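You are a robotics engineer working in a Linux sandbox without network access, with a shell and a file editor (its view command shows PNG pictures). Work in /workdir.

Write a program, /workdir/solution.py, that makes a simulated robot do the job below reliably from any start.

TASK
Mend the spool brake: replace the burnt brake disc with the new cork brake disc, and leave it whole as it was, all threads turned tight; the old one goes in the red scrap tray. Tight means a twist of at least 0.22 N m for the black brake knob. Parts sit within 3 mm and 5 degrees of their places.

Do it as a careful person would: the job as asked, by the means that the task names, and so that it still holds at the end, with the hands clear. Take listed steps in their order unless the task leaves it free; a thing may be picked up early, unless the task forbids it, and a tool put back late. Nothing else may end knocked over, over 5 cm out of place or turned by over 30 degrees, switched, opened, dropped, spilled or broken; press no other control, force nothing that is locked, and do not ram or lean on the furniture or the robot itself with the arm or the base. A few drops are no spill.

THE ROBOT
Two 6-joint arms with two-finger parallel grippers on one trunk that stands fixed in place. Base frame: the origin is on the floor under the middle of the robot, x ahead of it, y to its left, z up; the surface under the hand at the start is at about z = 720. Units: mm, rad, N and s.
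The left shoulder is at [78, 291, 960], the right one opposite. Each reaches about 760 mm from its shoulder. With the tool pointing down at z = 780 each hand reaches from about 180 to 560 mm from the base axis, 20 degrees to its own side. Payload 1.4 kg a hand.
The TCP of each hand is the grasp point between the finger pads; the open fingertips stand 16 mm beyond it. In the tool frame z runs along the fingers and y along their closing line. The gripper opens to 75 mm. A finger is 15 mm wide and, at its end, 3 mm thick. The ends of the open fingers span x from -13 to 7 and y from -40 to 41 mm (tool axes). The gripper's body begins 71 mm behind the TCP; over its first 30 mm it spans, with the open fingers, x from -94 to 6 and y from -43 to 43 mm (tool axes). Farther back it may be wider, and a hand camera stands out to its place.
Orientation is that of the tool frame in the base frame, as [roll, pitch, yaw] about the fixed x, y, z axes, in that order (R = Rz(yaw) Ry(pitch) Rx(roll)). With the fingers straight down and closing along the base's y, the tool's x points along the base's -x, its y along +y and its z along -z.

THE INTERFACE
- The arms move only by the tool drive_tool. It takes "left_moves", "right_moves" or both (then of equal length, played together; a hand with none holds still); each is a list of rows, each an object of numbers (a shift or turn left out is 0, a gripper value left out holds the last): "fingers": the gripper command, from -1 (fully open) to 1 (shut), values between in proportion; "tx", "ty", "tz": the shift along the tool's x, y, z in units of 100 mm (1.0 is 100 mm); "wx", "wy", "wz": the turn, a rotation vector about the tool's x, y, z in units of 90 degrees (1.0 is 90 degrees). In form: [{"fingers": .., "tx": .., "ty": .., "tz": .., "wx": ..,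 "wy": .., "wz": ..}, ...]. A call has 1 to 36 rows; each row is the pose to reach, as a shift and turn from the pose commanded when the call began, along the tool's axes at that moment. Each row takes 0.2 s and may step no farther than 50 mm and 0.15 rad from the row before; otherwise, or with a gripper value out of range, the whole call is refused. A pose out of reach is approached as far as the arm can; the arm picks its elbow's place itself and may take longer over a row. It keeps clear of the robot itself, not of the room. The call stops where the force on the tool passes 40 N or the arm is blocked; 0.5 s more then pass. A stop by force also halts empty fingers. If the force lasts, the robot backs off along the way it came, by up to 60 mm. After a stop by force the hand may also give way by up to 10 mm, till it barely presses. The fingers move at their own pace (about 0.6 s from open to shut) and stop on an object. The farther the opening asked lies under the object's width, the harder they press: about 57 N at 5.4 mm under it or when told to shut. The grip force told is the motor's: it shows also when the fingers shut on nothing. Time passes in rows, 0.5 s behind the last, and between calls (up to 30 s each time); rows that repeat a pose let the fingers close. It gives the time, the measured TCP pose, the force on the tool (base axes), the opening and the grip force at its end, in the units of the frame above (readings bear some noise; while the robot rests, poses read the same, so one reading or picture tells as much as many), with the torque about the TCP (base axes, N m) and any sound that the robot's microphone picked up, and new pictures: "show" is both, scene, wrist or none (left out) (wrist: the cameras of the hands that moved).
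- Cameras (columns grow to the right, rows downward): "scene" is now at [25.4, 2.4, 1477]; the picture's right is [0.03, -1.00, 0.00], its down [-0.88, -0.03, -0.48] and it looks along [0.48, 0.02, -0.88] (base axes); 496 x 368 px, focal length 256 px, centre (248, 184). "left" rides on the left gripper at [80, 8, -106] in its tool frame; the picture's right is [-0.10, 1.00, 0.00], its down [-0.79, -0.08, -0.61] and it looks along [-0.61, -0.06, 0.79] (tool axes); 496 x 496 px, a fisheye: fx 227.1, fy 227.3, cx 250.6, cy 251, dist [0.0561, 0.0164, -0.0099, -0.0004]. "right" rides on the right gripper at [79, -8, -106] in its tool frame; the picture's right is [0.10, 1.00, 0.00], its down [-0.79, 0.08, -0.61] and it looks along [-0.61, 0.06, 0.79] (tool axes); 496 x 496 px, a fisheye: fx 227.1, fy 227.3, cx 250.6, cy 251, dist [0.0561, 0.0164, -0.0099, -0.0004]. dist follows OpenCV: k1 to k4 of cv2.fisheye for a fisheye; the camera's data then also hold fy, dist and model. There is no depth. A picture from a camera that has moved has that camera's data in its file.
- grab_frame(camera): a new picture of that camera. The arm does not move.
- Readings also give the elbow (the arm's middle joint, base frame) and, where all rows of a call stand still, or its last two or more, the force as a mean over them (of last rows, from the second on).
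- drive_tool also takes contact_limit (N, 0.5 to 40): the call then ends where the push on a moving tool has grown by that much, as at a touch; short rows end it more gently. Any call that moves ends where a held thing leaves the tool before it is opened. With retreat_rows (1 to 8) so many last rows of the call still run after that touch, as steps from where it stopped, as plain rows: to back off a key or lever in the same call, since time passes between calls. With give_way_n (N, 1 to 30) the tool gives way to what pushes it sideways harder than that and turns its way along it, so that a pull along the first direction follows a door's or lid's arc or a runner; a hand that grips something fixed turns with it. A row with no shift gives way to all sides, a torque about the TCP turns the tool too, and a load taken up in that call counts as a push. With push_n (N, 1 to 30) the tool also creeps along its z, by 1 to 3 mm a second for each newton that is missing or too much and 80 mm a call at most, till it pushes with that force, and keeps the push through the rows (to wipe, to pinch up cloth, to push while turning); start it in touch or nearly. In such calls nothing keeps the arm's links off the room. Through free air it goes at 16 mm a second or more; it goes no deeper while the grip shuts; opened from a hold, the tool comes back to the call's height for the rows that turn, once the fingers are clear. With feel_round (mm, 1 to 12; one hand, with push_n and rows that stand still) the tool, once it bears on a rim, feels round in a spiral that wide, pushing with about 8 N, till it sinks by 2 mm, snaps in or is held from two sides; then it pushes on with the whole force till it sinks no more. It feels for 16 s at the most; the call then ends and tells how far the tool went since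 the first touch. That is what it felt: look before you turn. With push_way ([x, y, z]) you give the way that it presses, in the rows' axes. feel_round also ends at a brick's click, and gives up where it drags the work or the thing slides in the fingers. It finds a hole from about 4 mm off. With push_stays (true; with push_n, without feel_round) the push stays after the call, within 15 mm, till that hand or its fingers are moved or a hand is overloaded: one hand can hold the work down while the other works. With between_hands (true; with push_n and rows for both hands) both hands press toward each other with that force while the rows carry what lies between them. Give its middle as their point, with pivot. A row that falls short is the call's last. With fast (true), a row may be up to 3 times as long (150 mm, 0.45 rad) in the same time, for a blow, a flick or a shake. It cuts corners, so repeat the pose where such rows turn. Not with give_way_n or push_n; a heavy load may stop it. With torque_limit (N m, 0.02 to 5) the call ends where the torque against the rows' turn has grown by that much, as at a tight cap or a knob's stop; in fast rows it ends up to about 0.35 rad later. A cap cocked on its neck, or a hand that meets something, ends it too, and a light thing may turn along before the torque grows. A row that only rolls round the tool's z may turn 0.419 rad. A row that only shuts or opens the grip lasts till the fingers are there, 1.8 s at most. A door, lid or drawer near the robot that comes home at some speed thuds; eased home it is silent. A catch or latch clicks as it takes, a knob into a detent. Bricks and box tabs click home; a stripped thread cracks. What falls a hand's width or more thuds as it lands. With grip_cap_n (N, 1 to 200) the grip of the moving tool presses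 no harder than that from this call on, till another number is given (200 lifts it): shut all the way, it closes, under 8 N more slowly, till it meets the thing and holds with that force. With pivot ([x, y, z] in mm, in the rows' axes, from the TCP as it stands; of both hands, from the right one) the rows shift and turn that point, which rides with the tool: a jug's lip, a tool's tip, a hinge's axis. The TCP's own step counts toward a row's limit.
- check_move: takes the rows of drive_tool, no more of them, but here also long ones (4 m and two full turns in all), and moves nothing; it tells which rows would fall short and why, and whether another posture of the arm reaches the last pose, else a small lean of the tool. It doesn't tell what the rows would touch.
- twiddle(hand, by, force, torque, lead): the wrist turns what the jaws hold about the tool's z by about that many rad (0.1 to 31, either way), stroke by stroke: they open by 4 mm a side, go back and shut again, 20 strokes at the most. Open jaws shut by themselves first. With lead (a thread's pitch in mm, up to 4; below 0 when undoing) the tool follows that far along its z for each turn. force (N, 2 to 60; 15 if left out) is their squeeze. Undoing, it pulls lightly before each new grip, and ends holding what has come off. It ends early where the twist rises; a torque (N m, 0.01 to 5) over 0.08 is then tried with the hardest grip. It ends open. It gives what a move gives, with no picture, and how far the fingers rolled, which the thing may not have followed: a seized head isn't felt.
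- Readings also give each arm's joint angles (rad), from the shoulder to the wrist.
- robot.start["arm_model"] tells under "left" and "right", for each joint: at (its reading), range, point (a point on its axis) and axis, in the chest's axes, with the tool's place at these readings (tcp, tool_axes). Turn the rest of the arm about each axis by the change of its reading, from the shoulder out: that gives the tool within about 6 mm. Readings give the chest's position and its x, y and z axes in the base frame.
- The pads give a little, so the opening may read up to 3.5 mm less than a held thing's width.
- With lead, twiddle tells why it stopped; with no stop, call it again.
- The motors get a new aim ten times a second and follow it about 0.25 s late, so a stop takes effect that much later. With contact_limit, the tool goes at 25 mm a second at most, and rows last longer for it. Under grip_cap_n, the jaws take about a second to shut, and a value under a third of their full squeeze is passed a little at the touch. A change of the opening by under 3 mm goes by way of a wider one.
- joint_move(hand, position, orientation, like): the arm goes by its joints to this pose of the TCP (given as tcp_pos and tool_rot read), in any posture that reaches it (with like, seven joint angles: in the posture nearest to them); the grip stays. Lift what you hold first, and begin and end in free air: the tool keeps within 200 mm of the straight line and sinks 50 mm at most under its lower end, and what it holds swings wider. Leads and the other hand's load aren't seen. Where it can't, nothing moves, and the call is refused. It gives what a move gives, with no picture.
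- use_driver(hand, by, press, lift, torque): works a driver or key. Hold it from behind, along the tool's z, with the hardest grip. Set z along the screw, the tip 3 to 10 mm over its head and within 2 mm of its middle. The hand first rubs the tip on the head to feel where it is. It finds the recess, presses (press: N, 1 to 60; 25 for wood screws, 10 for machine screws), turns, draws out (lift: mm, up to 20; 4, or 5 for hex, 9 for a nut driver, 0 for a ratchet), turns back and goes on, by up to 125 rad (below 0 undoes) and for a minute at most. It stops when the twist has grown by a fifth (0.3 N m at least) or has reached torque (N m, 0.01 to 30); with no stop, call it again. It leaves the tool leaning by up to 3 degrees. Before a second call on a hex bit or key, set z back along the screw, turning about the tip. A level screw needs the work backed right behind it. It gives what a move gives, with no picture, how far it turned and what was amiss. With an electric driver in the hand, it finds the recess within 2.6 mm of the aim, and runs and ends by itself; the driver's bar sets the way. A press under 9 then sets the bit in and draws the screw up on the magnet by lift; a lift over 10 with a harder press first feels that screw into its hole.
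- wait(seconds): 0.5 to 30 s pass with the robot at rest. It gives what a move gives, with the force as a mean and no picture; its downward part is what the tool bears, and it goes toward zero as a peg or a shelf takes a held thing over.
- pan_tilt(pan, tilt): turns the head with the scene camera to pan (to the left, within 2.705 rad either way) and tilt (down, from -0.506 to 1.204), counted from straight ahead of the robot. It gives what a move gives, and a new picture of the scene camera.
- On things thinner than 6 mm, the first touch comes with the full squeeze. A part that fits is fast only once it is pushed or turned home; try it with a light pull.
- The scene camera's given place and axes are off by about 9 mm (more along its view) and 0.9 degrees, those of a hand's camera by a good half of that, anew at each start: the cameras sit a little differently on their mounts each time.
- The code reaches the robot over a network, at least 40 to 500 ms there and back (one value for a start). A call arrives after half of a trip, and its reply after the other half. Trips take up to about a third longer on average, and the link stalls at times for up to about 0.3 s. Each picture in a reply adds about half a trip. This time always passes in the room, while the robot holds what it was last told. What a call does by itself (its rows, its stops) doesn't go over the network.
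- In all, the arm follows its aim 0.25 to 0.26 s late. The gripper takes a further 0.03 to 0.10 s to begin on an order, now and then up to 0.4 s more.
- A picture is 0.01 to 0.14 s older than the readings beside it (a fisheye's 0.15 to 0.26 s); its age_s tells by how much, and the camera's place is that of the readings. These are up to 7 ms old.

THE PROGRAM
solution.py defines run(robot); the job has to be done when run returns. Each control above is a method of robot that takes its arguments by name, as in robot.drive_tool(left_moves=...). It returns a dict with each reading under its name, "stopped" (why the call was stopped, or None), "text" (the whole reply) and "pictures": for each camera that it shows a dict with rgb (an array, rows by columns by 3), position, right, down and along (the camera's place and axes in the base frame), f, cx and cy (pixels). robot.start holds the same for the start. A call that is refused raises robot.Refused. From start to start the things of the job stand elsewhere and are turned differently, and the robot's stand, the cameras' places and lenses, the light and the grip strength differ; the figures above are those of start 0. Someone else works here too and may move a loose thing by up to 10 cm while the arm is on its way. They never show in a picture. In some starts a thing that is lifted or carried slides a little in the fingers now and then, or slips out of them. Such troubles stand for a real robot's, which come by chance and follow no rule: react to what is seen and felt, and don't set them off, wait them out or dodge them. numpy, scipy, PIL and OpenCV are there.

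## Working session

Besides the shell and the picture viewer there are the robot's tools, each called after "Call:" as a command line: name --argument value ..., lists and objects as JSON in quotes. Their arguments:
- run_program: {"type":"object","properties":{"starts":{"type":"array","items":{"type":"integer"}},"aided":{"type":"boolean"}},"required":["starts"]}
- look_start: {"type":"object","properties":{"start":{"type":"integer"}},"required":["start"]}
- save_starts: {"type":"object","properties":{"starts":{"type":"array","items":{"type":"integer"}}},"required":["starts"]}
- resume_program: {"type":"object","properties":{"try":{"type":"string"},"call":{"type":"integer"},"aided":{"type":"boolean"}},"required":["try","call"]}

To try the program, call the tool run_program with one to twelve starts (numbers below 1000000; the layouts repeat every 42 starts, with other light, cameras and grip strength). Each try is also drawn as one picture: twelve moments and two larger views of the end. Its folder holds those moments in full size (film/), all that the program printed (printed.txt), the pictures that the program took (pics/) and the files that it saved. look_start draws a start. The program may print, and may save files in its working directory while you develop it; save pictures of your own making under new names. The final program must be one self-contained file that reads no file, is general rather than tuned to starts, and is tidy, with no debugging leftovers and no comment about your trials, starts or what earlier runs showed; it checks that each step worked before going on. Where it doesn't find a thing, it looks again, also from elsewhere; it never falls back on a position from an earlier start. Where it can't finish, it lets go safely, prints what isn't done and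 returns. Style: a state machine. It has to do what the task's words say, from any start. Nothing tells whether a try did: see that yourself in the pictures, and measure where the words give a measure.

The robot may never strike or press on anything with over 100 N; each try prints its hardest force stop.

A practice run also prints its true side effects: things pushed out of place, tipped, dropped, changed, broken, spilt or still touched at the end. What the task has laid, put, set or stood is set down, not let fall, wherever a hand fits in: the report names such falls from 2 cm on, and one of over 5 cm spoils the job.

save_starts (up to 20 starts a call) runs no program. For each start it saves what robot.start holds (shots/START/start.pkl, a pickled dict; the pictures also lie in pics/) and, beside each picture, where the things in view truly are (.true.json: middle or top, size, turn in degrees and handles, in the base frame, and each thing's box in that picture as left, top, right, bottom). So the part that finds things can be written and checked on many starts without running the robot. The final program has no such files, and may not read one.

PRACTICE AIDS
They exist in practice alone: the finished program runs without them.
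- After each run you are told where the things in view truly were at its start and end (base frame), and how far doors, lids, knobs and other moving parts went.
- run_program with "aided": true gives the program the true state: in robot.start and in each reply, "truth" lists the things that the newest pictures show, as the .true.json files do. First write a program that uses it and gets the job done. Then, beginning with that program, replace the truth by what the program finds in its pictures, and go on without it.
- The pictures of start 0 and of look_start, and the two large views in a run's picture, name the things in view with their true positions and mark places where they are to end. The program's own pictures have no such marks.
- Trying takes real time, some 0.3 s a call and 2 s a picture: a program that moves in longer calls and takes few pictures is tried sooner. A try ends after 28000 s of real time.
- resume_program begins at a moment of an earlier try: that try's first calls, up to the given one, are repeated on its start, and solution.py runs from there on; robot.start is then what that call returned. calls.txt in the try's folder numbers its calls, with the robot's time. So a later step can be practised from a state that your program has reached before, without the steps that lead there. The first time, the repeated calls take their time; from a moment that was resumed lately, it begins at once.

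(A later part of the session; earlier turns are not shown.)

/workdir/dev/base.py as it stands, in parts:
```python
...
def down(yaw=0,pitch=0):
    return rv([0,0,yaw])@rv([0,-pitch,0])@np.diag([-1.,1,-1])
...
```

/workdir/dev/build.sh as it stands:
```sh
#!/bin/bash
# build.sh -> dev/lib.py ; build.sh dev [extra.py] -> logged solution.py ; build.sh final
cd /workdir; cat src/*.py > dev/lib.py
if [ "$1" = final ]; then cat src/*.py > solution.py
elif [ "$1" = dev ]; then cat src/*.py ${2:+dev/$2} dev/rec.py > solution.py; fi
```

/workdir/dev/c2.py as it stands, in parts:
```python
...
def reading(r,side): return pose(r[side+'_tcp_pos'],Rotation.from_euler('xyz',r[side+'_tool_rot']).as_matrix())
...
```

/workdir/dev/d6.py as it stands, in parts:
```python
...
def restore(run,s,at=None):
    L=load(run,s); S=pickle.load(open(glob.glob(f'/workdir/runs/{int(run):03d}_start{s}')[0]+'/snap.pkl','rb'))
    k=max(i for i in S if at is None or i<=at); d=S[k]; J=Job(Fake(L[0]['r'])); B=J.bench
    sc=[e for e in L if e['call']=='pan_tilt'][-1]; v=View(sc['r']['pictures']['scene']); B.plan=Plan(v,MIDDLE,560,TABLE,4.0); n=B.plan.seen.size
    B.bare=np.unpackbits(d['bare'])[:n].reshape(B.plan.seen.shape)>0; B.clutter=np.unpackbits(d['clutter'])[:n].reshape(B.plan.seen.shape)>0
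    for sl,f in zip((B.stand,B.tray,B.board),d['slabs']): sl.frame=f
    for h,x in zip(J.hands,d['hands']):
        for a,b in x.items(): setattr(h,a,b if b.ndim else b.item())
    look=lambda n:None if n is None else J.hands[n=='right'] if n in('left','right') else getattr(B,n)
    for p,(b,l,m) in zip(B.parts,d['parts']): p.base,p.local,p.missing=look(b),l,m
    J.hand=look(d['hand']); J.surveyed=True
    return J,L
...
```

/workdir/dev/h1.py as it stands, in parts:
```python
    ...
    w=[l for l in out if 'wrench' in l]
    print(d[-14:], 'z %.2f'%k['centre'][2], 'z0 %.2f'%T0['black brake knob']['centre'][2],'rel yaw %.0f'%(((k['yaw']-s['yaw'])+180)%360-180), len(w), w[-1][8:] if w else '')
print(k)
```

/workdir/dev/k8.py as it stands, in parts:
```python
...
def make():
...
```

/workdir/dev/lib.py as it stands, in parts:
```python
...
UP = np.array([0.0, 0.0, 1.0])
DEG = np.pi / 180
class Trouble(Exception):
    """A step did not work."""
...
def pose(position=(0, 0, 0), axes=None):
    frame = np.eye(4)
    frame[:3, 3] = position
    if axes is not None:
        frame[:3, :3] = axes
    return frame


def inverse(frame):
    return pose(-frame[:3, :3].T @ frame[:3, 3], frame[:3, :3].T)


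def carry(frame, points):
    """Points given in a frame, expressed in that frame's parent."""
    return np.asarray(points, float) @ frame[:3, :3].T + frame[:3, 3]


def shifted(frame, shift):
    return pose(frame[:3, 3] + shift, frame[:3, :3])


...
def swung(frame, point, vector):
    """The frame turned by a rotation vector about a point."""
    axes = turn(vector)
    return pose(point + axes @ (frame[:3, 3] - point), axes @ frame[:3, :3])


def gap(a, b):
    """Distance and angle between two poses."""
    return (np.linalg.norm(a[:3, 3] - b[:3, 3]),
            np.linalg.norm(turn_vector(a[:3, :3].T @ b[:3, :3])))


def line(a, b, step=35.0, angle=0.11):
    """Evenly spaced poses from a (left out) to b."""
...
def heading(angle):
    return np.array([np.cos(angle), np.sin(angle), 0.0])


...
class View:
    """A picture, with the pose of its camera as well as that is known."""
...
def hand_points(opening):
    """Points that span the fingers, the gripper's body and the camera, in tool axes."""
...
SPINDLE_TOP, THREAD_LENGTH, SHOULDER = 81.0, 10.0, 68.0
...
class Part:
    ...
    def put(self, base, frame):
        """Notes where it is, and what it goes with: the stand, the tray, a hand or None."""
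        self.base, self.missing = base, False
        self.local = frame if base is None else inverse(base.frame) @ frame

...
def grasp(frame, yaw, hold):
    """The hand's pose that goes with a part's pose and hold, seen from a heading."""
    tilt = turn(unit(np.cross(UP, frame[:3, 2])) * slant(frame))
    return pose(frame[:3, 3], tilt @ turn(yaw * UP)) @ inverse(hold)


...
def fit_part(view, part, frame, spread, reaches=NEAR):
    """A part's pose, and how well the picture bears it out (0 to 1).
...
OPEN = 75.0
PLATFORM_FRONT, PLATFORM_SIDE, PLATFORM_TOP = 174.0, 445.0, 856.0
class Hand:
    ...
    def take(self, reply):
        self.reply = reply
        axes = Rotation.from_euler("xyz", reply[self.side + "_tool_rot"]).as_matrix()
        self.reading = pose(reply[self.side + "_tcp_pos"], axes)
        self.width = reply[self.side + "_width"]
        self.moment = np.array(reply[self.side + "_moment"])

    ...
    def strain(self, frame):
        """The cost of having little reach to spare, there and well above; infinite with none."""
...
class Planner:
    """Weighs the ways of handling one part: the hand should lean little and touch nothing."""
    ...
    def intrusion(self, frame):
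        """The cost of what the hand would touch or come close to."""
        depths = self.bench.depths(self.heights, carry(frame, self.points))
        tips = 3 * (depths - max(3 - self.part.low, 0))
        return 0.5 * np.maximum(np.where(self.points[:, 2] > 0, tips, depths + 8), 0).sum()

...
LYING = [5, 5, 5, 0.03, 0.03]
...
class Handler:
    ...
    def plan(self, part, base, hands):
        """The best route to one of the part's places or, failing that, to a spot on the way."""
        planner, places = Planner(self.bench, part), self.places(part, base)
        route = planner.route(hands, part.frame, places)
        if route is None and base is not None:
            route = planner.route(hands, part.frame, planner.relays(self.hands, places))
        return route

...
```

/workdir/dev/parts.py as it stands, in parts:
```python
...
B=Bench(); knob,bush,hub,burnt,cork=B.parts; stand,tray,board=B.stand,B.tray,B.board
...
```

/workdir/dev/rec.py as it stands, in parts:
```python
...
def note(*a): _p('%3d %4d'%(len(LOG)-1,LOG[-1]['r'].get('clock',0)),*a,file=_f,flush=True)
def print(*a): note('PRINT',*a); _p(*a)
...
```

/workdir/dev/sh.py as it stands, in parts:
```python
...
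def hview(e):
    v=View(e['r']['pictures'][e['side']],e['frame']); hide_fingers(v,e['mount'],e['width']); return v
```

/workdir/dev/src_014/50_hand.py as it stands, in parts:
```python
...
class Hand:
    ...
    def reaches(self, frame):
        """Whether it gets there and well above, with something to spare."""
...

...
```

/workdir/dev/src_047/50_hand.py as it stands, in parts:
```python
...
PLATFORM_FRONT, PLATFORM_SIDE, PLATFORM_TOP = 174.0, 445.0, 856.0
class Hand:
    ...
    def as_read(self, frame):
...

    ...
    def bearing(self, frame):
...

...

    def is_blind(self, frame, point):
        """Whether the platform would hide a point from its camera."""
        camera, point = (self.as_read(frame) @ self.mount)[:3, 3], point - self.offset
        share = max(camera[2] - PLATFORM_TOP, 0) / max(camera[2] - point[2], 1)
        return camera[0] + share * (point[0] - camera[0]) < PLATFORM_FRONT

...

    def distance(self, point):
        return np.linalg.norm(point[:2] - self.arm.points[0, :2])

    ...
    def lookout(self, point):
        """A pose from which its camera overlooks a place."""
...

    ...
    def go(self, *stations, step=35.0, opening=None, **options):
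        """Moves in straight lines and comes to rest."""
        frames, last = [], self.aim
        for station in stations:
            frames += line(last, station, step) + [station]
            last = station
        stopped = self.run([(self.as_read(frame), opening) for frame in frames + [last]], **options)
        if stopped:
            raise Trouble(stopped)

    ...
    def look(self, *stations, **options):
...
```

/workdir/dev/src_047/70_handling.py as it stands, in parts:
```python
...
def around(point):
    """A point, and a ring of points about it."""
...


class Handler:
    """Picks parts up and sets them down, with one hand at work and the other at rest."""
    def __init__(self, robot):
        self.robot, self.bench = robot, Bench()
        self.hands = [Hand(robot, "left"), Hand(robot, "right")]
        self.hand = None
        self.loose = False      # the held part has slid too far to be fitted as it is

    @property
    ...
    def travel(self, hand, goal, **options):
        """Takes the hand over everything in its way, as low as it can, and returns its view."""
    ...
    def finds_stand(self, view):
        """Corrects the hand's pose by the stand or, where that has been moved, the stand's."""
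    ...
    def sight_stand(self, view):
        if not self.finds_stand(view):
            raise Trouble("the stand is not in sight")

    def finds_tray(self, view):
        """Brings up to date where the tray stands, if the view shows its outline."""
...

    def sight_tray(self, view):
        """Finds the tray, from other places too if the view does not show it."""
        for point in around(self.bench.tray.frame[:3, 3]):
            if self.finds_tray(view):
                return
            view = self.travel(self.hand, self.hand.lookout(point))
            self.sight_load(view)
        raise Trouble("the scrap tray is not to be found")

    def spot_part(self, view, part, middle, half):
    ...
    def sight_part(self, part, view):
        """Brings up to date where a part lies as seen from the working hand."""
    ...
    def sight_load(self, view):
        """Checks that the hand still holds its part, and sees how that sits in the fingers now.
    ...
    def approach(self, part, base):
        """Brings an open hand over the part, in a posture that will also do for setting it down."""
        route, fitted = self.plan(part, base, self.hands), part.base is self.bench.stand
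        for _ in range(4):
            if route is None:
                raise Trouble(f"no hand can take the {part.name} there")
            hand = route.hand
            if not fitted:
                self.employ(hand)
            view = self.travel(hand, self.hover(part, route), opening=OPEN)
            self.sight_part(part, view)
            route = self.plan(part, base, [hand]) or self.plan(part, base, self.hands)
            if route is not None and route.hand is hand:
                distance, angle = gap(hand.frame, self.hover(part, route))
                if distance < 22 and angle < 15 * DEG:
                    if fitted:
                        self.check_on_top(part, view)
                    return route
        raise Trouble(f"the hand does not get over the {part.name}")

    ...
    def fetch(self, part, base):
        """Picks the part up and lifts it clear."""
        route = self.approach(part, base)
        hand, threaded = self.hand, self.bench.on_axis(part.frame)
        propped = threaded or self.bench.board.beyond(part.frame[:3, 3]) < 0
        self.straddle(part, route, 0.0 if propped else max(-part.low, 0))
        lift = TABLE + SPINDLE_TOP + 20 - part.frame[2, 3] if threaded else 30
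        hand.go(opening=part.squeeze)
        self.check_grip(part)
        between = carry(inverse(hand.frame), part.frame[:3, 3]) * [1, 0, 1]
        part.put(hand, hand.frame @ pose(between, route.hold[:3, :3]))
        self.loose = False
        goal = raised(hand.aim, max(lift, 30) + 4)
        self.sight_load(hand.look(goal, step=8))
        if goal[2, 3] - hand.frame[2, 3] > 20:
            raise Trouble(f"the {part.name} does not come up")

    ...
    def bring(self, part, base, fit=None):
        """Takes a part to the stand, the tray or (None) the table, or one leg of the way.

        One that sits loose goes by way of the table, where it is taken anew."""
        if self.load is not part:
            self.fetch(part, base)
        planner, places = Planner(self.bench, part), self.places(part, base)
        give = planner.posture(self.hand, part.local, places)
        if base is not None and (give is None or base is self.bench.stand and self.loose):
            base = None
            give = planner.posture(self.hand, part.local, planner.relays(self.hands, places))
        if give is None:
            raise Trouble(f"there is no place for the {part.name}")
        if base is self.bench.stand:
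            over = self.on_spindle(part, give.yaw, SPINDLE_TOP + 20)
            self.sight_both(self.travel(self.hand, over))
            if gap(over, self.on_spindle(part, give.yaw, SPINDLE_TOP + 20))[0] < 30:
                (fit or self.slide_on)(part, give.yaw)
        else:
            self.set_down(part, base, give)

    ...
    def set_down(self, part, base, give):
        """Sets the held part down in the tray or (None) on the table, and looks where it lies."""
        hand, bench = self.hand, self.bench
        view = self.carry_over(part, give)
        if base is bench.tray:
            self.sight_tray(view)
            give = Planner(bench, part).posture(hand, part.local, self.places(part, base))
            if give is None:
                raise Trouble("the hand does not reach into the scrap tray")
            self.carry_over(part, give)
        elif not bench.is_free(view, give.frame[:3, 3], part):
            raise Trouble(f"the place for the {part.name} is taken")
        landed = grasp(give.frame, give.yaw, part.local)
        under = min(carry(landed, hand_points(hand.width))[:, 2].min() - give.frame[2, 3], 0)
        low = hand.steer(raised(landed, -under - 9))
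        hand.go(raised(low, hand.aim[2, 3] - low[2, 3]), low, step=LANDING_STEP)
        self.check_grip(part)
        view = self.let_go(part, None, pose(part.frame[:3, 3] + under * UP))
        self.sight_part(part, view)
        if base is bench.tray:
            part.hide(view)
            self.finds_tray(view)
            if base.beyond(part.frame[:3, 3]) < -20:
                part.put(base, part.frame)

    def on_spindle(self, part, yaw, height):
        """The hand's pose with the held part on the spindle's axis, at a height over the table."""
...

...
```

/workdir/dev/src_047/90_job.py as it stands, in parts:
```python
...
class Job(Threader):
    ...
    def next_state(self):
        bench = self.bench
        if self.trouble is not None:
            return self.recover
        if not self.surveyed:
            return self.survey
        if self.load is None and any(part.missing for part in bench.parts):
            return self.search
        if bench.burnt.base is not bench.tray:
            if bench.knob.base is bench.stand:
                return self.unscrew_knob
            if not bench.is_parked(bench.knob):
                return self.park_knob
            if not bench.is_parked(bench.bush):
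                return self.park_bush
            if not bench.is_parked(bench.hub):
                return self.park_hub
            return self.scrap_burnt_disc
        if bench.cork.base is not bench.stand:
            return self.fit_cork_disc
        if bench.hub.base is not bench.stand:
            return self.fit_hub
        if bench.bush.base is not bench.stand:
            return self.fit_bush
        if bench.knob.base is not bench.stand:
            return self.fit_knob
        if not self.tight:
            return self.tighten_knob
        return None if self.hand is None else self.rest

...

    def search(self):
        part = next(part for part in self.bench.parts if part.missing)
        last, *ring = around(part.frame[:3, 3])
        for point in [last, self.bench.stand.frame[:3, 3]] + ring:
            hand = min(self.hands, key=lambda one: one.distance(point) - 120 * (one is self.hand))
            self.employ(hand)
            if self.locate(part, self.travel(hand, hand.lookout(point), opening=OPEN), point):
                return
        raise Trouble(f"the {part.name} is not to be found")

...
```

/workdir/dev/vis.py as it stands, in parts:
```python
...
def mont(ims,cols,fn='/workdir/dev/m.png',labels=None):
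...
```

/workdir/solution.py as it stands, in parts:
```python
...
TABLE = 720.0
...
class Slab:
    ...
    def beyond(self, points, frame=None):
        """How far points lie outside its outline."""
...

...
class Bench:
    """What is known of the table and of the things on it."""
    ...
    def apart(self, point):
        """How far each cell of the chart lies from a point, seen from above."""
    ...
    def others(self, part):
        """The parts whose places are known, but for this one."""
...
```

Call:
run_program --starts '[2099]' --aided true

```text
start 2099: the program ran to its end; ended at 3 s after 4 calls; force stops 0; side effects: none; picture: runs/051_start2099/film.png
truly, at the start (base frame, mm): orange spindle stand middle [364.0, -94.0, 761.0], turned -49.0 degrees; new cork brake disc middle [281.0, 172.0, 745.0], turned -99.0 degrees; grey spool hub middle [364.0, -94.0, 762.0], turned -49.0 degrees; red spring bush middle [364.0, -94.0, 786.0], turned -49.0 degrees; black brake knob middle [364.0, -94.0, 804.0], turned -49.0 degrees; brake scrap top [406.0, -337.0, 724.0], turned -100.0 degrees; peg board middle [299.0, 126.0, 735.0], turned -99.0 degrees; red scrap tray middle [406.0, -337.0, 735.0], turned -100.0 degrees; spool brake leaflet middle [589.0, -19.0, 853.0], turned -87.0 degrees; blue work t-shirt middle [332.0, -542.0, 768.0]; grey laundry tray middle [310.0, -550.0, 750.0], turned 180.0 degrees; folded blue t-shirt middle [327.0, 418.0, 749.0], turned -89.0 degrees
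truly, at the end (base frame, mm): orange spindle stand middle [364.0, -94.0, 761.0], turned -49.0 degrees; new cork brake disc middle [281.0, 172.0, 745.0], turned -99.0 degrees; grey spool hub middle [364.0, -94.0, 762.0], turned -49.0 degrees; red spring bush middle [364.0, -94.0, 786.0], turned -49.0 degrees; black brake knob middle [364.0, -94.0, 804.0], turned -49.0 degrees; brake scrap top [406.0, -337.0, 724.0], turned -100.0 degrees; peg board middle [299.0, 126.0, 735.0], turned -99.0 degrees; spool brake leaflet middle [589.0, -19.0, 853.0], turned -87.0 degrees; red scrap tray middle [406.0, -337.0, 735.0], turned -100.0 degrees; blue work t-shirt middle [332.0, -542.0, 768.0]; folded blue t-shirt middle [327.0, 418.0, 749.0], turned -89.0 degrees
350 850 model: first bad row 23
right hand would fall short: row 28, 29, 30, 31, 32, 33, 34, 35, 36 (row 28: joint 4 at its end (1 is at the shoulder); short by 3.0 mm and 0.052 rad; no clear posture reaches the last pose from here; it does with the tool turned by [0.14, -0.227, 0.0] rad about the base axes)
300 900 model: first bad row 23
right hand would fall short: row 30, 31, 32, 33, 34, 35, 36 (row 30: joint 4 at its end (1 is at the shoulder); short by 4.0 mm and 0.052 rad; no clear posture reaches the last pose from here; it does with the tool turned by [0.227, -0.07, -0.105] rad about the base axes)
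450 830 model: first bad row 7
right hand would fall short: row 11, 12, 13, 14, 15, 16, 17, 18, 19, 20, 21, 22, 23, 24, 25, 26, 27, 28, 29, 30, 31, 32, 33, 34, 35, 36 (row 11: joint 4 at its end (1 is at the shoulder); short by 3.0 mm and 0.052 rad; no clear posture reaches the last pose from here; it does with the tool turned by [0.279, -0.454, 0.0] rad abou
```

```bash
cd /workdir && grep -h TROUBLE runs/02[5-9]_*/out.txt runs/035*/out.txt | sed 's/.*TROUBLE //' | cut -c1-70 | sort | uniq -c; python3 - <<'EOF'
def sub(p,old,new):
    s=open(p).read(); assert s.count(old)==1,(p,old,s.count(old)); open(p,'w').write(s.replace(old,new))
p='src/50_hand.py'
sub(p,'''    def is_blind(self, frame, point):''','''    def drawn_out(self, frame, part):
        """The pose shifted forward till the held part is no longer under the platform's edge."""
        x, y, _ = (self.as_read(frame) @ part.local)[:3, 3]
        under = PLATFORM_FRONT + part.radius - x if abs(y) < PLATFORM_SIDE + part.radius else 0
        return shifted(frame, [max(under, 0), 0, 0])

    def is_blind(self, frame, point):''')
sub(p,'''    def distance(self, point):''','''    def eased(self, frame):
        """The pose, leant as little as it takes to bring it within reach."""
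        across = np.cross(heading(self.bearing(frame)), UP)
        for lean in sorted(range(-40, 41, 2), key=abs):
            leant = swung(frame, frame[:3, 3], lean * DEG * across)
            if self.arm.reaches(self.as_read(leant)):
                return leant
        return frame

    def distance(self, point):''')
sub(p,'''        frames, last = [], self.aim
        for station in stations:
            frames += line(last, station, step) + [station]
            last = station
        stopped = self.run([(self.as_read(frame), opening) for frame in frames + [last]], **options)
''','''        way = [self.aim]
        for last, station in zip([self.aim, *stations], stations):
            for frame in line(last, station, step) + [station]:
                way += line(way[-1], self.eased(frame), 48.0, 0.14)
        steps = [(self.as_read(frame), opening) for frame in way[1:] + way[-1:]]
        stopped = self.run(steps, **options)
''')
p='src/70_handling.py'
sub(p,'''        self.loose = False      # the held part has slid too far to be fitted as it is
''','''        self.awkward = False    # the part is held so that it cannot be fitted
        self.astray = False     # the stand did not show where it should
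''')
s=open(p).read().replace('self.loose','self.awkward'); open(p,'w').write(s)
sub(p,'''        if not self.finds_stand(view):
            raise Trouble("the stand is not in sight")
''','''        self.astray = not self.finds_stand(view)
        if self.astray:
            self.awkward = self.load is not None
            raise Trouble("the stand is not in sight")
''')
sub(p,'''    def sight_tray(self, view):
        """Finds the tray, from other places too if the view does not show it."""
        for point in around(self.bench.tray.frame[:3, 3]):
            if self.finds_tray(view):
                return
            view = self.travel(self.hand, self.hand.lookout(point))
            self.sight_load(view)
        raise Trouble("the scrap tray is not to be found")
''','''    def seek(self, slab, finds):
        """Looks for the stand or the tray from one place after another."""
        for point in around(slab.frame[:3, 3]):
            view = self.travel(self.hand, self.hand.lookout(point))
            if self.load is not None:
                self.sight_load(view)
            if finds(view):
                return
        raise Trouble(f"the {slab.name} is not to be found")
''')
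sub(p,'''            self.sight_tray(view)
''','''            if not self.finds_tray(view):
                self.seek(base, self.finds_tray)
''')
sub(p,'''        self.sight_load(hand.look(goal, step=8))
''','''        self.sight_load(hand.look(goal, hand.drawn_out(goal, part), step=8))
''')
sub(p,'''        One that sits loose goes by way''','''        One that is held awkwardly goes by way''')
p='src/90_job.py'
sub(p,'''        if self.load is None and any(part.missing for part in bench.parts):
            return self.search
''','''        if self.astray:
            return self.search_stand
        if self.load is None and any(part.missing for part in bench.parts):
            return self.search_part
''')
sub(p,'''    def search(self):''','''    def search_stand(self):
        self.seek(self.bench.stand, self.finds_stand)
        self.astray = False

    def search_part(self):''')
EOF
grep -n "loose\|sight_tray\|\.search\b" src/*.py dev/rec.py; sed -i 's/J\.loose/J.awkward/' dev/k8.py; dev/build.sh dev; cd dev; cat > k10.py <<'EOF'
from k8 import *
J,at=make(); B=J.bench; h=J.hand; P=B.hub
for n in (159,160,161,162,164): J.sight_part(P,at(n,75))
hold=P.hold(-32*DEG); P.put(h,h.frame@pose(carry(inverse(h.frame),P.frame[:3,3])*[1,0,1],hold[:3,:3]))
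J.sight_load(at(166,49)); print('sidestep',(h.drawn_out(h.aim,P)-h.aim)[:3,3])
J.sight_load(at(167,49))
def run(steps,**o):
    last=h.command
    for f,_ in steps:
        d,a=gap(last,f); last=f
        print(f[:3,3],'heading %.0f lean %.0f'%(np.arctan2(-f[1,0],-f[0,0])/DEG,np.arcsin(-f[2,0])/DEG),'step %.0f %.3f'%(d,a),h.arm.reaches(f))
h.run=run; h.view=lambda:None
J.travel(h,J.on_spindle(P,73*DEG,SPINDLE_TOP+20))
EOF
python3 k10.py
```

```text
      1 stopped in row 10 (left hand): the force on the tool passed its limit 
      1 stopped in row 11 (left hand): the force on the tool passed its limit 
      1 stopped in row 11 (left hand): the held thing left the tool; the comma
      1 stopped in row 8 (left hand): the held thing left the tool; the comman
      1 the bush is not between the fingers
      1 the fingers do not get round the knob
      1 the hand does not get over the hub
      9 the hub does not show in the hand
      1 the hub does not sit well in the fingers
      1 the hub does not slide down the spindle
      3 the knob does not line up with the spindle
sidestep [28.35  0.    0.  ]
[365.98 -87.33 849.61] heading -31 lean -29 step 1 0.107 True
[365.58 -87.13 849.34] heading -25 lean -28 step 1 0.107 True
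[365.19 -86.94 849.07] heading -19 lean -27 step 1 0.107 True
[364.8  -86.74 848.8 ] heading -13 lean -26 step 1 0.107 True
[364.4  -86.54 848.52] heading -8 lean -25 step 1 0.107 True
[364.01 -86.34 848.25] heading -1 lean -22 step 1 0.114 True
[363.62 -86.14 847.98] heading 4 lean -22 step 1 0.106 True
[363.22 -85.94 847.71] heading 10 lean -21 step 1 0.106 True
[362.83 -85.74 847.44] heading 16 lean -18 step 1 0.114 True
[362.43 -85.54 847.16] heading 22 lean -17 step 1 0.106 True
[362.04 -85.34 846.89] heading 27 lean -17 step 1 0.106 True
[361.65 -85.14 846.62] heading 33 lean -18 step 1 0.110 True
[361.25 -84.94 846.35] heading 38 lean -18 step 1 0.106 True
[360.86 -84.74 846.08] heading 44 lean -18 step 1 0.106 True
[360.47 -84.54 845.8 ] heading 50 lean -19 step 1 0.110 True
[360.07 -84.34 845.53] heading 55 lean -19 step 1 0.107 True
[359.68 -84.15 845.26] heading 61 lean -19 step 1 0.107 True
[359.29 -83.95 844.99] heading 67 lean -19 step 1 0.107 True
[359.29 -83.95 844.99] heading 67 lean -19 step 0 0.000 True
[359.29 -83.95 844.99] heading 67 lean -19 step 0 0.000 True
```

Call:
run_program --starts '[2099]' --aided true

```text
start 2099: the program ran to its end; ended at 610 s after 180 calls; force stops 0; side effects: none; picture: runs/052_start2099/film.png
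truly, at the start (base frame, mm): orange spindle stand middle [364.0, -94.0, 761.0], turned -49.0 degrees; new cork brake disc middle [281.0, 172.0, 745.0], turned -99.0 degrees; grey spool hub middle [364.0, -94.0, 762.0], turned -49.0 degrees; red spring bush middle [364.0, -94.0, 786.0], turned -49.0 degrees; black brake knob middle [364.0, -94.0, 804.0], turned -49.0 degrees; brake scrap top [406.0, -337.0, 724.0], turned -100.0 degrees; peg board middle [299.0, 126.0, 735.0], turned -99.0 degrees; red scrap tray middle [406.0, -337.0, 735.0], turned -100.0 degrees; spool brake leaflet middle [589.0, -19.0, 853.0], turned -87.0 degrees; blue work t-shirt middle [332.0, -542.0, 768.0]; grey laundry tray middle [310.0, -550.0, 750.0], turned 180.0 degrees; folded blue t-shirt middle [327.0, 418.0, 749.0], turned -89.0 degrees
truly, at the end (base frame, mm): orange spindle stand middle [364.0, -94.0, 761.0], turned -49.0 degrees; new cork brake disc middle [364.0, -94.0, 741.0], turned -132.0 degrees; grey spool hub middle [235.0, -267.0, 738.0], turned -62.0 degrees; red spring bush middle [269.0, -17.0, 726.0], turned -16.0 degrees; black brake knob middle [438.0, -197.0, 732.0], turned -97.0 degrees; burnt brake disc middle [407.0, -341.0, 727.0], turned -89.0 degrees; brake scrap top [406.0, -339.0, 724.0], turned -100.0 degrees; blue work t-shirt middle [332.0, -542.0, 768.0]; folded blue t-shirt middle [327.0, 418.0, 749.0], turned -89.0 degrees; grey laundry tray middle [310.0, -550.0, 750.0], turned 180.0 degrees; folded blue t-shirt middle [332.0, 422.0, 729.0], turned -91.0 degrees; red scrap tray middle [406.0, -339.0, 735.0], turned -100.0 degrees; red towel middle [598.0, -582.0, 735.0]
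Gave up (the hand does not get over the hub). Not done: fitting the hub, fitting the bush, fitting the knob, tightening the knob
```

```bash
cd /workdir; cp solution.py dev/solution_052_dev.py; grep -n "park_hub" -A14 runs/052_start2099/out.txt | cut -c1-190; grep -n "fit_hub" -m1 -A70 runs/052_start2099/out.txt | cut -c1-190
```

```text
23: 81  307 STATE park_hub
24- 82  312   seated hub True q1.00 TRUE [0, 0, 24] t0 y-49
25- 82  312  route hub right lean 0.0 cost 10 veer 0 to [ 298. -220.] off [20.1 -5.8  2.5] [-2.9  3.   2.5] mount True
26- 83  316   home miss [-1.1  0.  -0.6] F [-1.3 -0.8  0.7] lag [ 0.2 -1.  -2.7]
27- 84  319   home miss [-0.5  0.9 -0.1] F [ 0.3 -0.4  0.7] lag [-1.  -1.4 -3.8]
28- 86  324    load hub q1.00 w 48.7 [ 0.   0.2 28.7] -0.1 at [-1.  -1.8 98.8] TRUE [-2, -1, 97] t1 y-48
29- 87  328    load hub q1.00 w 48.7 [ 0.2  0.3 28.6] 0.6 at [ -79.6 -130.5   47.4] TRUE [-84, -125, 48] t1 y-63
30- 91  337   let go hub TRUE [-88, -126, 0] t0 y-63
31- 91  337    part hub q1.00 [ -83.9 -132.8   -0.6] slant 1.3 TRUE [-88, -126, 0] t0 y-63
32- 91  337 STATE scrap_burnt_disc
33- 92  340   seated burnt disc True q0.94 TRUE [0, 0, 18] t0 y-49
34- 92  340  route burnt disc right lean 13.0 cost 1 veer 0 to [ 436.9 -349.1] off [18.9 -9.7 -1.3] [-2.8  2.5  2.3] mount True
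35- 93  344   home miss [-3.1 -1.2 -0.6] F [-0.4  0.2  1.1] lag [-1.9 -0.5 -3.9]
36- 94  346   home miss [0.4 0.9 0.4] F [-0.1 -0.1  1.1] lag [-1.8 -0.  -3.3]
37- 96  352    load burnt disc q0.95 w 54.1 [ 1.5  0.4 15.9] 12.4 at [-2.2 -1.8 97.8] TRUE [-3, -1, 97] t1 y-48
59:117  411 STATE fit_hub
60-118  415    part hub q0.08 [-126.5 -184.2   -6.7] slant 2.3 TRUE [-129, -173, 0] t0 y-62
61-119  418    part hub q1.00 [-127.8 -190.3  -10.5] slant 3.5 TRUE [-129, -173, 0] t0 y-62
62-120  422    part hub q1.00 [-124.8 -198.9   -7.3] slant 4.5 TRUE [-129, -173, 0] t0 y-62
63-121  426    part hub q1.00 [-127.4 -191.2  -11.3] slant 4.5 TRUE [-129, -173, 0] t0 y-62
64-121  426 TROUBLE the hand does not get over the hub
65-123  429 STATE fit_hub
66-124  433    part hub q1.00 [-124.7 -198.8   -6.9] slant 4.1 TRUE [-129, -173, 0] t0 y-62
67-125  437    part hub q1.00 [-127.5 -191.4  -11.7] slant 4.5 TRUE [-129, -173, 0] t0 y-62
68-126  441    part hub q1.00 [-124.6 -198.6   -7. ] slant 4.1 TRUE [-129, -173, 0] t0 y-62
69-127  445    part hub q1.00 [-127.6 -191.2  -11.4] slant 4.8 TRUE [-129, -173, 0] t0 y-62
70-127  445 TROUBLE the hand does not get over the hub
71-129  449 STATE fit_hub
72-130  453    part hub q1.00 [-124.7 -198.7   -6.9] slant 4.3 TRUE [-129, -173, 0] t0 y-62
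73-131  457    part hub q1.00 [-127.5 -191.4  -11.5] slant 4.4 TRUE [-129, -173, 0] t0 y-62
74-132  461    part hub q1.00 [-124.6 -198.6   -6.9] slant 4.0 TRUE [-129, -173, 0] t0 y-62
75-133  465    part hub q1.00 [-127.5 -191.1  -11.4] slant 4.4 TRUE [-129, -173, 0] t0 y-62
76-133  465 TROUBLE the hand does not get over the hub
77-135  469 STATE fit_hub
78-136  473    part hub q1.00 [-124.8 -198.8   -7.3] slant 4.2 TRUE [-129, -173, 0] t0 y-62
79-137  477    part hub q1.00 [-127.5 -191.1  -11.6] slant 4.6 TRUE [-129, -173, 0] t0 y-62
80-138  481    part hub q1.00 [-124.7 -198.7   -6.9] slant 4.3 TRUE [-129, -173, 0] t0 y-62
81-139  485    part hub q1.00 [-127.2 -191.2  -11.6] slant 4.6 TRUE [-129, -173, 0] t0 y-62
82-139  485 TROUBLE the hand does not get over the hub
83-141  488 STATE fit_hub
84-142  492    part hub q1.00 [-124.7 -198.5   -7.2] slant 4.2 TRUE [-129, -173, 0] t0 y-62
85-143  496    part hub q1.00 [-127.4 -191.   -11.1] slant 4.4 TRUE [-129, -173, 0] t0 y-62
86-144  500    part hub q1.00 [-124.8 -198.7   -7.1] slant 4.2 TRUE [-129, -173, 0] t0 y-62
87-145  504    part hub q1.00 [-127.4 -191.1  -11.2] slant 4.4 TRUE [-129, -173, 0] t0 y-62
88-145  504 TROUBLE the hand does not get over the hub
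89-147  507 STATE fit_hub
90-148  511    part hub q1.00 [-124.7 -198.5   -7.3] slant 4.4 TRUE [-129, -173, 0] t0 y-62
91-149  515    part hub q1.00 [-127.3 -191.3  -11.2] slant 4.6 TRUE [-129, -173, 0] t0 y-62
92-150  519    part hub q1.00 [-124.6 -198.5   -7.1] slant 4.0 TRUE [-129, -173, 0] t0 y-62
93-151  523    part hub q1.00 [-127.4 -191.1  -11.6] slant 4.3 TRUE [-129, -173, 0] t0 y-62
94-151  523 TROUBLE the hand does not get over the hub
95-153  527 STATE fit_hub
96-154  531    part hub q1.00 [-124.7 -198.5   -6.8] slant 4.1 TRUE [-129, -173, 0] t0 y-62
97-155  535    part hub q1.00 [-127.3 -191.1  -11.3] slant 4.3 TRUE [-129, -173, 0] t0 y-62
98-156  538    part hub q1.00 [-124.5 -198.7   -6.9] slant 4.2 TRUE [-129, -173, 0] t0 y-62
99-157  542    part hub q1.00 [-127.3 -191.3  -11.3] slant 4.6 TRUE [-129, -173, 0] t0 y-62
100-157  542 TROUBLE the hand does not get over the hub
101-159  546 STATE fit_hub
102-160  550    part hub q1.00 [-126.  -198.5   -7. ] slant 4.1 TRUE [-129, -173, 0] t0 y-62
103-161  554    part hub q1.00 [-127.4 -191.1  -11.3] slant 4.5 TRUE [-129, -173, 0] t0 y-62
104-162  557    part hub q1.00 [-124.6 -198.6   -7.3] slant 4.3 TRUE [-129, -173, 0] t0 y-62
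105-163  561    part hub q1.00 [-127.4 -191.4  -11.5] slant 4.4 TRUE [-129, -173, 0] t0 y-62
106-163  561 TROUBLE the hand does not get over the hub
107-165  565 STATE fit_hub
108-166  569    part hub q1.00 [-124.8 -198.6   -7. ] slant 3.7 TRUE [-129, -173, 0] t0 y-62
109-167  573    part hub q1.00 [-127.5 -191.3  -11.6] slant 4.4 TRUE [-129, -173, 0] t0 y-62
110-168  577    part hub q1.00 [-123.5 -198.9   -7.2] slant 4.6 TRUE [-129, -173, 0] t0 y-62
111-169  581    part hub q1.00 [-127.5 -191.1  -11.2] slant 4.5 TRUE [-129, -173, 0] t0 y-62
112-169  581 TROUBLE the hand does not get over the hub
113-171  584 STATE fit_hub
114-172  588    part hub q1.00 [-124.4 -198.6   -6.9] slant 4.2 TRUE [-129, -173, 0] t0 y-62
115-173  592    part hub q1.00 [-127.2 -191.2  -11.3] slant 4.4 TRUE [-129, -173, 0] t0 y-62
116-174  596    part hub q1.00 [-124.5 -198.8   -7. ] slant 4.0 TRUE [-129, -173, 0] t0 y-62
117-175  600    part hub q1.00 [-127.3 -192.   -11.2] slant 4.5 TRUE [-129, -173, 0] t0 y-62
118-175  600 TROUBLE the hand does not get over the hub
119-177  603 STATE fit_hub
120-180  610 PRINT Gave up (the hand does not get over the hub). Not done: fitting the hub, fitting the bush, fitting the knob, tightening the knob
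121-180  610 END
```

```bash
cd /workdir/dev; ./build.sh; cat > k11.py <<'EOF'
from d6 import *
J,L=restore(52,2099,119); B=J.bench; h=J.hands[1]; P=B.hub
lean=lambda hold: round(np.arcsin(inverse(hold)[0,2])/DEG,1)
routes=[]
for i in (120,121,124,125):
    e=L[i]; fr=e['frame']@inverse(e['mount']); h.take(e['r']); h.offset=fr[:3,3]-h.reading[:3,3]; h.tilt=fr[:3,:3]@h.reading[:3,:3].T
    f,q=fit_part(hview(e),P,pose(B.stand.frame[:3,3]+[-126,-195,-9]),LYING); P.put(None,f)
    r=J.plan(P,B.stand,[h]); routes.append(r)
    print(i,'hand heading %.0f lean %.0f'%(np.arctan2(-fr[1,0],-fr[0,0])/DEG,np.arcsin(-fr[2,0])/DEG),'part read',h.as_read(f)[:3,3],'-> lean',lean(r.hold),'yaw %.0f cost %.1f'%(r.take.yaw/DEG,r.cost),'give',r.give.frame[:3,3])
    for o in routes[:2]:
        g=grasp(P.frame,o.take.yaw,o.hold); pts=carry(h.as_read(g),hand_points(OPEN))
        print('      lean',lean(o.hold),'yaw %.0f'%(o.take.yaw/DEG),'strain',h.strain(g),'min x %.0f'%pts[pts[:,2]<PLATFORM_TOP,0].min(),'all %.0f'%pts[:,0].min(),'intr %.1f'%Planner(B,P).intrusion(g),'blind',h.is_blind(g,P.frame[:3,3]-[P.radius,0,0]))
# the platform's front edge, from the head camera
v=View([e for e in L if e['call']=='pan_tilt'][-1]['r']['pictures']['scene'])
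ims=[L[i]['r']['pictures']['right']['rgb'] for i in (120,121)]
mont(ims,2)
EOF
python3 k11.py; grep -n "PLATFORM" ../src/*.py
```

```text
120 hand heading -64 lean -5 part read [ 237.1  -278.5   716.79] -> lean -14.0 yaw 3 cost 8.8 give [380.58 -89.42 744.  ]
      lean -14.0 yaw 3 strain 0.0 min x 195 all 167 intr 0.0 blind False
121 hand heading 2 lean -13 part read [ 234.57 -270.89  712.31] -> lean -8.0 yaw -64 cost 13.6 give [380.58 -89.42 744.  ]
      lean -14.0 yaw 3 strain inf min x 165 all 165 intr 2.7 blind False
      lean -8.0 yaw -64 strain 0.0 min x 175 all 175 intr 0.0 blind False
124 hand heading -64 lean -4 part read [ 237.26 -278.33  717.23] -> lean -14.0 yaw 3 cost 8.8 give [380.58 -89.42 744.  ]
      lean -14.0 yaw 3 strain 0.0 min x 195 all 168 intr 0.0 blind False
      lean -8.0 yaw -64 strain 0.0 min x 178 all 178 intr 0.0 blind False
125 hand heading 2 lean -13 part read [ 234.5  -271.03  711.97] -> lean -8.0 yaw -64 cost 14.4 give [380.58 -89.42 744.  ]
      lean -14.0 yaw 3 strain inf min x 165 all 165 intr 4.0 blind False
      lean -8.0 yaw -64 strain 0.0 min x 175 all 175 intr 0.7 blind False
../src/50_hand.py:6:PLATFORM_FRONT, PLATFORM_SIDE, PLATFORM_TOP = 174.0, 445.0, 856.0
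../src/50_hand.py:65:        over = (points[:, 0] < PLATFORM_FRONT) & (np.abs(points[:, 1]) < PLATFORM_SIDE)
../src/50_hand.py:66:        return np.max(PLATFORM_TOP - points[over, 2], initial=-np.inf)
../src/50_hand.py:71:        under = PLATFORM_FRONT + part.radius - x if abs(y) < PLATFORM_SIDE + part.radius else 0
../src/50_hand.py:77:        share = max(camera[2] - PLATFORM_TOP, 0) / max(camera[2] - point[2], 1)
../src/50_hand.py:78:        return camera[0] + share * (point[0] - camera[0]) < PLATFORM_FRONT
../src/90_job.py:71:        view.hide(view.pixels(np.array([[x, y, PLATFORM_TOP] for x in (0, PLATFORM_FRONT)
../src/90_job.py:72:                                        for y in (-PLATFORM_SIDE, PLATFORM_SIDE)])))
```

View /workdir/dev/m.png

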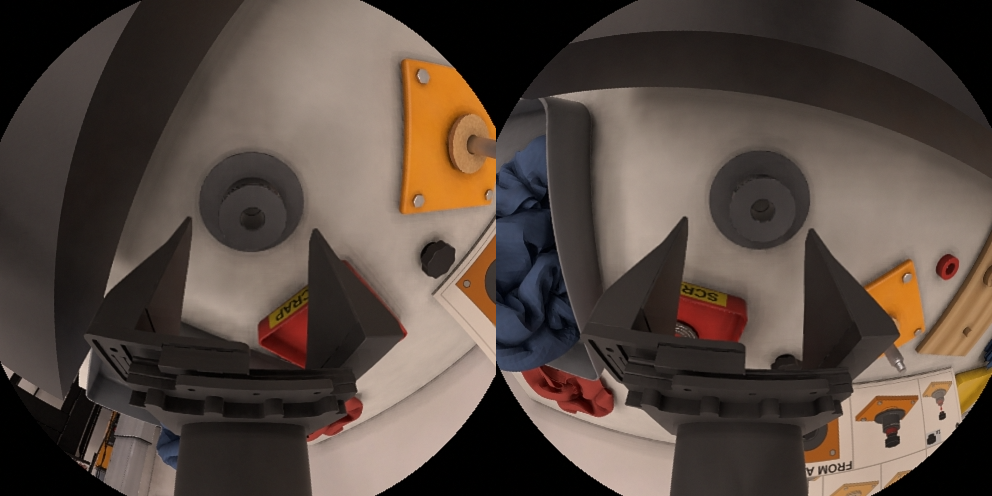

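```bash
cd /workdir && python3 - <<'EOF'
def sub(p,old,new):
    s=open(p).read(); assert s.count(old)==1,(p,old,s.count(old)); open(p,'w').write(s.replace(old,new))
p='src/70_handling.py'
sub(p,'''        """Brings an open hand over the part, in a posture that will also do for setting it down."""
        route, fitted = self.plan(part, base, self.hands), part.base is self.bench.stand
        for _ in range(4):
''','''        """Brings an open hand over the part, in a posture that will also do for setting it down.

        Each view places the part a little differently, so in the end any workable one is kept."""
        route, fitted = self.plan(part, base, self.hands), part.base is self.bench.stand
        for attempt in range(5):
''')
sub(p,'''            route = self.plan(part, base, [hand]) or self.plan(part, base, self.hands)
''','''            if attempt < 2 or hand.strain(grasp(part.frame, route.take.yaw, route.hold)) == np.inf:
                route = self.plan(part, base, [hand]) or self.plan(part, base, self.hands)
''')
EOF
cat > dev/x_edge.py <<'EOF'


# harness: parks the parts hard by the platform, then believes them elsewhere, as if they had been moved there
_places = Handler.places
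EDGE = {}
def places(self, part, base):
    bench = self.bench
    if base is not None or part.name in EDGE or part not in (bench.knob, bench.bush, bench.hub):
        return _places(self, part, base)
    rng = np.random.default_rng(int(abs(bench.stand.frame[1, 3]) // 30) + len(part.name))
    hand = self.hand or self.hands[1]
    x0 = rng.uniform(188, 245) + hand.offset[0]
    out = []
    for x in (x0, x0 + 15, x0 + 30):
        for y in bench.stand.frame[1, 3] + np.arange(-240, 241, 30):
            p = np.array([x, y, TABLE])
            near = bench.apart(np.array([max(x, 250), y])) < part.radius + 15
            if (all(s.beyond(p) > part.radius + 25 for s in bench.slabs) and not bench.clutter[near].any() and bench.bare[near].mean() > 0.5
                    and all(np.linalg.norm(p[:2] - o.frame[:2, 3]) > o.radius + part.radius + 45 for o in bench.others(part))):
                out.append((0.03 * abs(y - bench.stand.frame[1, 3]) + 0.8 * (x - x0), pose(p)))
    return out + [(c + 60, f) for c, f in _places(self, part, base)]
Handler.places = places
_is_free = Bench.is_free
Bench.is_free = lambda self, view, point, part: point[0] < 290 and part.name not in EDGE or _is_free(self, view, point, part)
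_set_down = Handler.set_down
def set_down(self, part, base, give):
    _set_down(self, part, base, give)
    if base is None and part.name not in EDGE:
        EDGE[part.name] = part.frame[:3, 3].copy()
        note("  EDGE", part.name, self.hand.as_read(part.frame)[:3, 3])
Handler.set_down = set_down
_approach = Handler.approach
FOOLED = set()
def approach(self, part, base):
    if part.name in EDGE and part.name not in FOOLED and base is self.bench.stand:
        FOOLED.add(part.name)
        spots = [f for c, f in self.bench.spots(part) if 40 < gap(f, part.frame)[0] < 105]
        if spots:
            note("  FOOLED by", (spots[0] - part.frame)[:3, 3])
            part.put(None, spots[0])
    return _approach(self, part, base)
Handler.approach = approach
EOF
dev/build.sh dev; python3 -c "import ast;ast.parse(open('solution.py').read())"
```

```text
(no output)
```

Call:
run_program --starts '[2099]' --aided true

```text
start 2099: the program ran to its end; ended at 744 s after 222 calls; force stops 0; side effects: none; picture: runs/053_start2099/film.png
truly, at the start (base frame, mm): orange spindle stand middle [364.0, -94.0, 761.0], turned -49.0 degrees; new cork brake disc middle [281.0, 172.0, 745.0], turned -99.0 degrees; grey spool hub middle [364.0, -94.0, 762.0], turned -49.0 degrees; red spring bush middle [364.0, -94.0, 786.0], turned -49.0 degrees; black brake knob middle [364.0, -94.0, 804.0], turned -49.0 degrees; brake scrap top [406.0, -337.0, 724.0], turned -100.0 degrees; peg board middle [299.0, 126.0, 735.0], turned -99.0 degrees; red scrap tray middle [406.0, -337.0, 735.0], turned -100.0 degrees; spool brake leaflet middle [589.0, -19.0, 853.0], turned -87.0 degrees; blue work t-shirt middle [332.0, -542.0, 768.0]; grey laundry tray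 middle [310.0, -550.0, 750.0], turned 180.0 degrees; folded blue t-shirt middle [327.0, 418.0, 749.0], turned -89.0 degrees
truly, at the end (base frame, mm): orange spindle stand middle [363.0, -95.0, 761.0], turned -49.0 degrees; new cork brake disc middle [364.0, -95.0, 741.0], turned -132.0 degrees; grey spool hub middle [363.0, -95.0, 762.0], turned -45.0 degrees; red spring bush middle [363.0, -94.0, 786.0], turned -47.0 degrees; black brake knob middle [363.0, -95.0, 804.0], turned 16.0 degrees; burnt brake disc middle [408.0, -342.0, 727.0], turned -89.0 degrees; brake scrap top [406.0, -343.0, 724.0], turned -100.0 degrees; blue work t-shirt middle [332.0, -542.0, 768.0]; folded blue t-shirt middle [327.0, 418.0, 749.0], turned -89.0 degrees; grey laundry tray middle [310.0, -550.0, 750.0], turned 180.0 degrees; folded blue t-shirt middle [332.0, 422.0, 729.0], turned -91.0 degrees; red scrap tray middle [406.0, -343.0, 735.0], turned -100.0 degrees; red towel middle [598.0, -582.0, 735.0]
```

```bash
cd /workdir; grep -n "fit_hub" -m1 -A40 runs/053_start2099/out.txt | cut -c1-190
```

```text
59:114  403 STATE fit_hub
60-115  407    part hub q1.00 [ -84.4 -124.1   -0. ] slant 1.3 TRUE [-87, -121, 0] t0 y-62
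61-115  407  route hub right lean 0.0 cost 4 veer 0 to [380.6 -89.4] off [20.1 -3.5  3.5] [-2.5  2.9  2.5] mount True
62-116  410    part hub q1.00 [ -85.1 -122.4    0.2] slant 1.1 TRUE [-87, -121, 0] t0 y-62
63-116  410   home miss [-0.9  2.5  0.6] F [-0.3  0.2  0.5] lag [-1.8  0.9  1.3]
64-117  412    part hub q1.00 [ -85.4 -121.3    0.4] slant 1.0 TRUE [-87, -121, 0] t0 y-62
65-117  412   home miss [0.3 0.5 0.2] F [ 0.5 -0.3  0.7] lag [-1.3  0.4  1.2]
66-119  416    load hub q1.00 w 48.4 [ 1.3  0.4 30. ] 0.3 at [ -87.8 -122.5   30.5] TRUE [-90, -121, 30] t0 y-62
67-120  419    load hub q0.99 w 48.1 [-0.1  0.4 30.1] -0.9 at [ 2.5  0.3 97.7] TRUE [3, -4, 95] t1 y-46
68-121  422    load hub q0.98 w 48.1 [-0.   0.4 30. ] -0.5 at [ 1.  -0.4 92.8] TRUE [2, 0, 92] t0 y-46
69-122  424    load hub q1.00 w 48.1 [-0.1  0.4 30.1] -0.8 at [-0.6  0.5 91.6] TRUE [0, 1, 90] t0 y-45
70-122  424   home miss [ 0.3 -0.7 -0.3] F [ 0.1 -0.6 -0.1] lag [-1.6  0.5  0.8]
71-126  435   lower hub [ 0.6 -0.  24.6] F [ 0.4 -0.6  2.2] TRUE [0, 0, 24] t0 y-45
72-129  440   let go hub TRUE [0, 0, 24] t0 y-45
73-129  440   seated hub True q1.00 TRUE [0, 0, 24] t0 y-45
74-129  440 STATE fit_bush
75-130  444    part bush q1.00 [-100.    84.     5.9] slant 2.4 TRUE [-92, 76, 0] t0 y-16
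76-130  444  route bush right lean 13.0 cost 2 veer 11 to [380.6 -89.4] off [21.8 -7.4  2.4] [-2.6  3.   2.2] mount True
77-131  446    part bush q1.00 [-98.8  83.1   6.3] slant 2.5 TRUE [-92, 76, 0] t0 y-16
78-131  446   home miss [ 2.2 -0.5  1.1] F [-0.2 -0.6  0.2] lag [-0.5  0.3  0.6]
79-132  448    part bush q1.00 [-98.5  83.1   6.4] slant 2.2 TRUE [-92, 76, 0] t0 y-16
80-132  448   home miss [ 0.4 -1.1 -0.4] F [-0.5  0.4  1. ] lag [-0.3 -0.9  0.1]
81-134  452    load bush q1.00 w 30.4 [ 3.6  0.2 21.8] 13.2 at [-100.9   81.    35.8] TRUE [-94, 74, 29] t1 y-15
82-135  456    load bush q1.00 w 30.4 [ 3.5  0.2 22. ] 12.9 at [-0.9  0.5 98.4] TRUE [-3, 1, 93] t1 y-47
83-136  458    load bush q1.00 w 30.4 [ 3.4  0.2 22.2] 12.2 at [ 2.6 -0.5 93.6] TRUE [3, 0, 93] t1 y-48
84-137  461    load bush q1.00 w 30.4 [ 3.4  0.2 22.2] 12.5 at [ 0.1 -0.6 91.3] TRUE [1, -1, 90] t0 y-48
85-137  461   home miss [-0.9  1.3 -0.6] F [0.5 0.7 0.6] lag [-1.3  0.9 -0.6]
86-139  467   lower bush [-0.   0.  60.9] F [-1.5 -1.4  2.4] TRUE [0, 1, 60] t1 y-48
87-142  472   let go bush TRUE [0, 1, 60] t0 y-48
88-142  472   seated bush True q1.00 TRUE [0, 1, 60] t0 y-48
89-142  472 STATE fit_knob
90-143  476    part knob q0.92 [  79.1 -111.5   -0.8] slant 2.0 TRUE [74, -102, 0] t0 y-103
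91-143  476  route knob right lean 13.0 cost 1 veer 0 to [380.6 -89.4] off [18.9 -8.8 -1.7] [-3.1  2.4  2.2] mount True
92-144  478    part knob q0.93 [  78.2 -109.9   -0.6] slant 1.9 TRUE [74, -102, 0] t0 y-103
93-144  478   home miss [0.  1.9 0.4] F [-0.8  0.6  0.7] lag [-1.5  0.4  1. ]
94-145  480    part knob q0.90 [  77.9 -108.9   -0.4] slant 2.0 TRUE [74, -102, 0] t0 y-103
95-145  480   home miss [-0.5  1.  -0.2] F [-0.4 -0.5  0.1] lag [-1.5  0.4  0.6]
96-147  485    load knob q0.93 w 42.0 [ 4.9  0.3 25. ] 12.8 at [  72.7 -110.6   26.5] TRUE [68, -103, 27] t1 y-103
97-148  488    load knob q0.79 w 42.0 [ 5.3  0.3 24.5] 13.2 at [-1.4  0.4 96.3] TRUE [0, 2, 95] t1 y-84
98-149  492    load knob q0.84 w 42.0 [ 5.3  0.2 24.5] 13.3 at [ 1.4 -1.9 95.1] TRUE [5, -2, 93] t1 y-39
99-150  496    load knob q0.87 w 42.0 [ 4.9  0.3 24.9] 13.0 at [-0.8  0.1 94.5] TRUE [-4, 1, 93] t1 y-83
```

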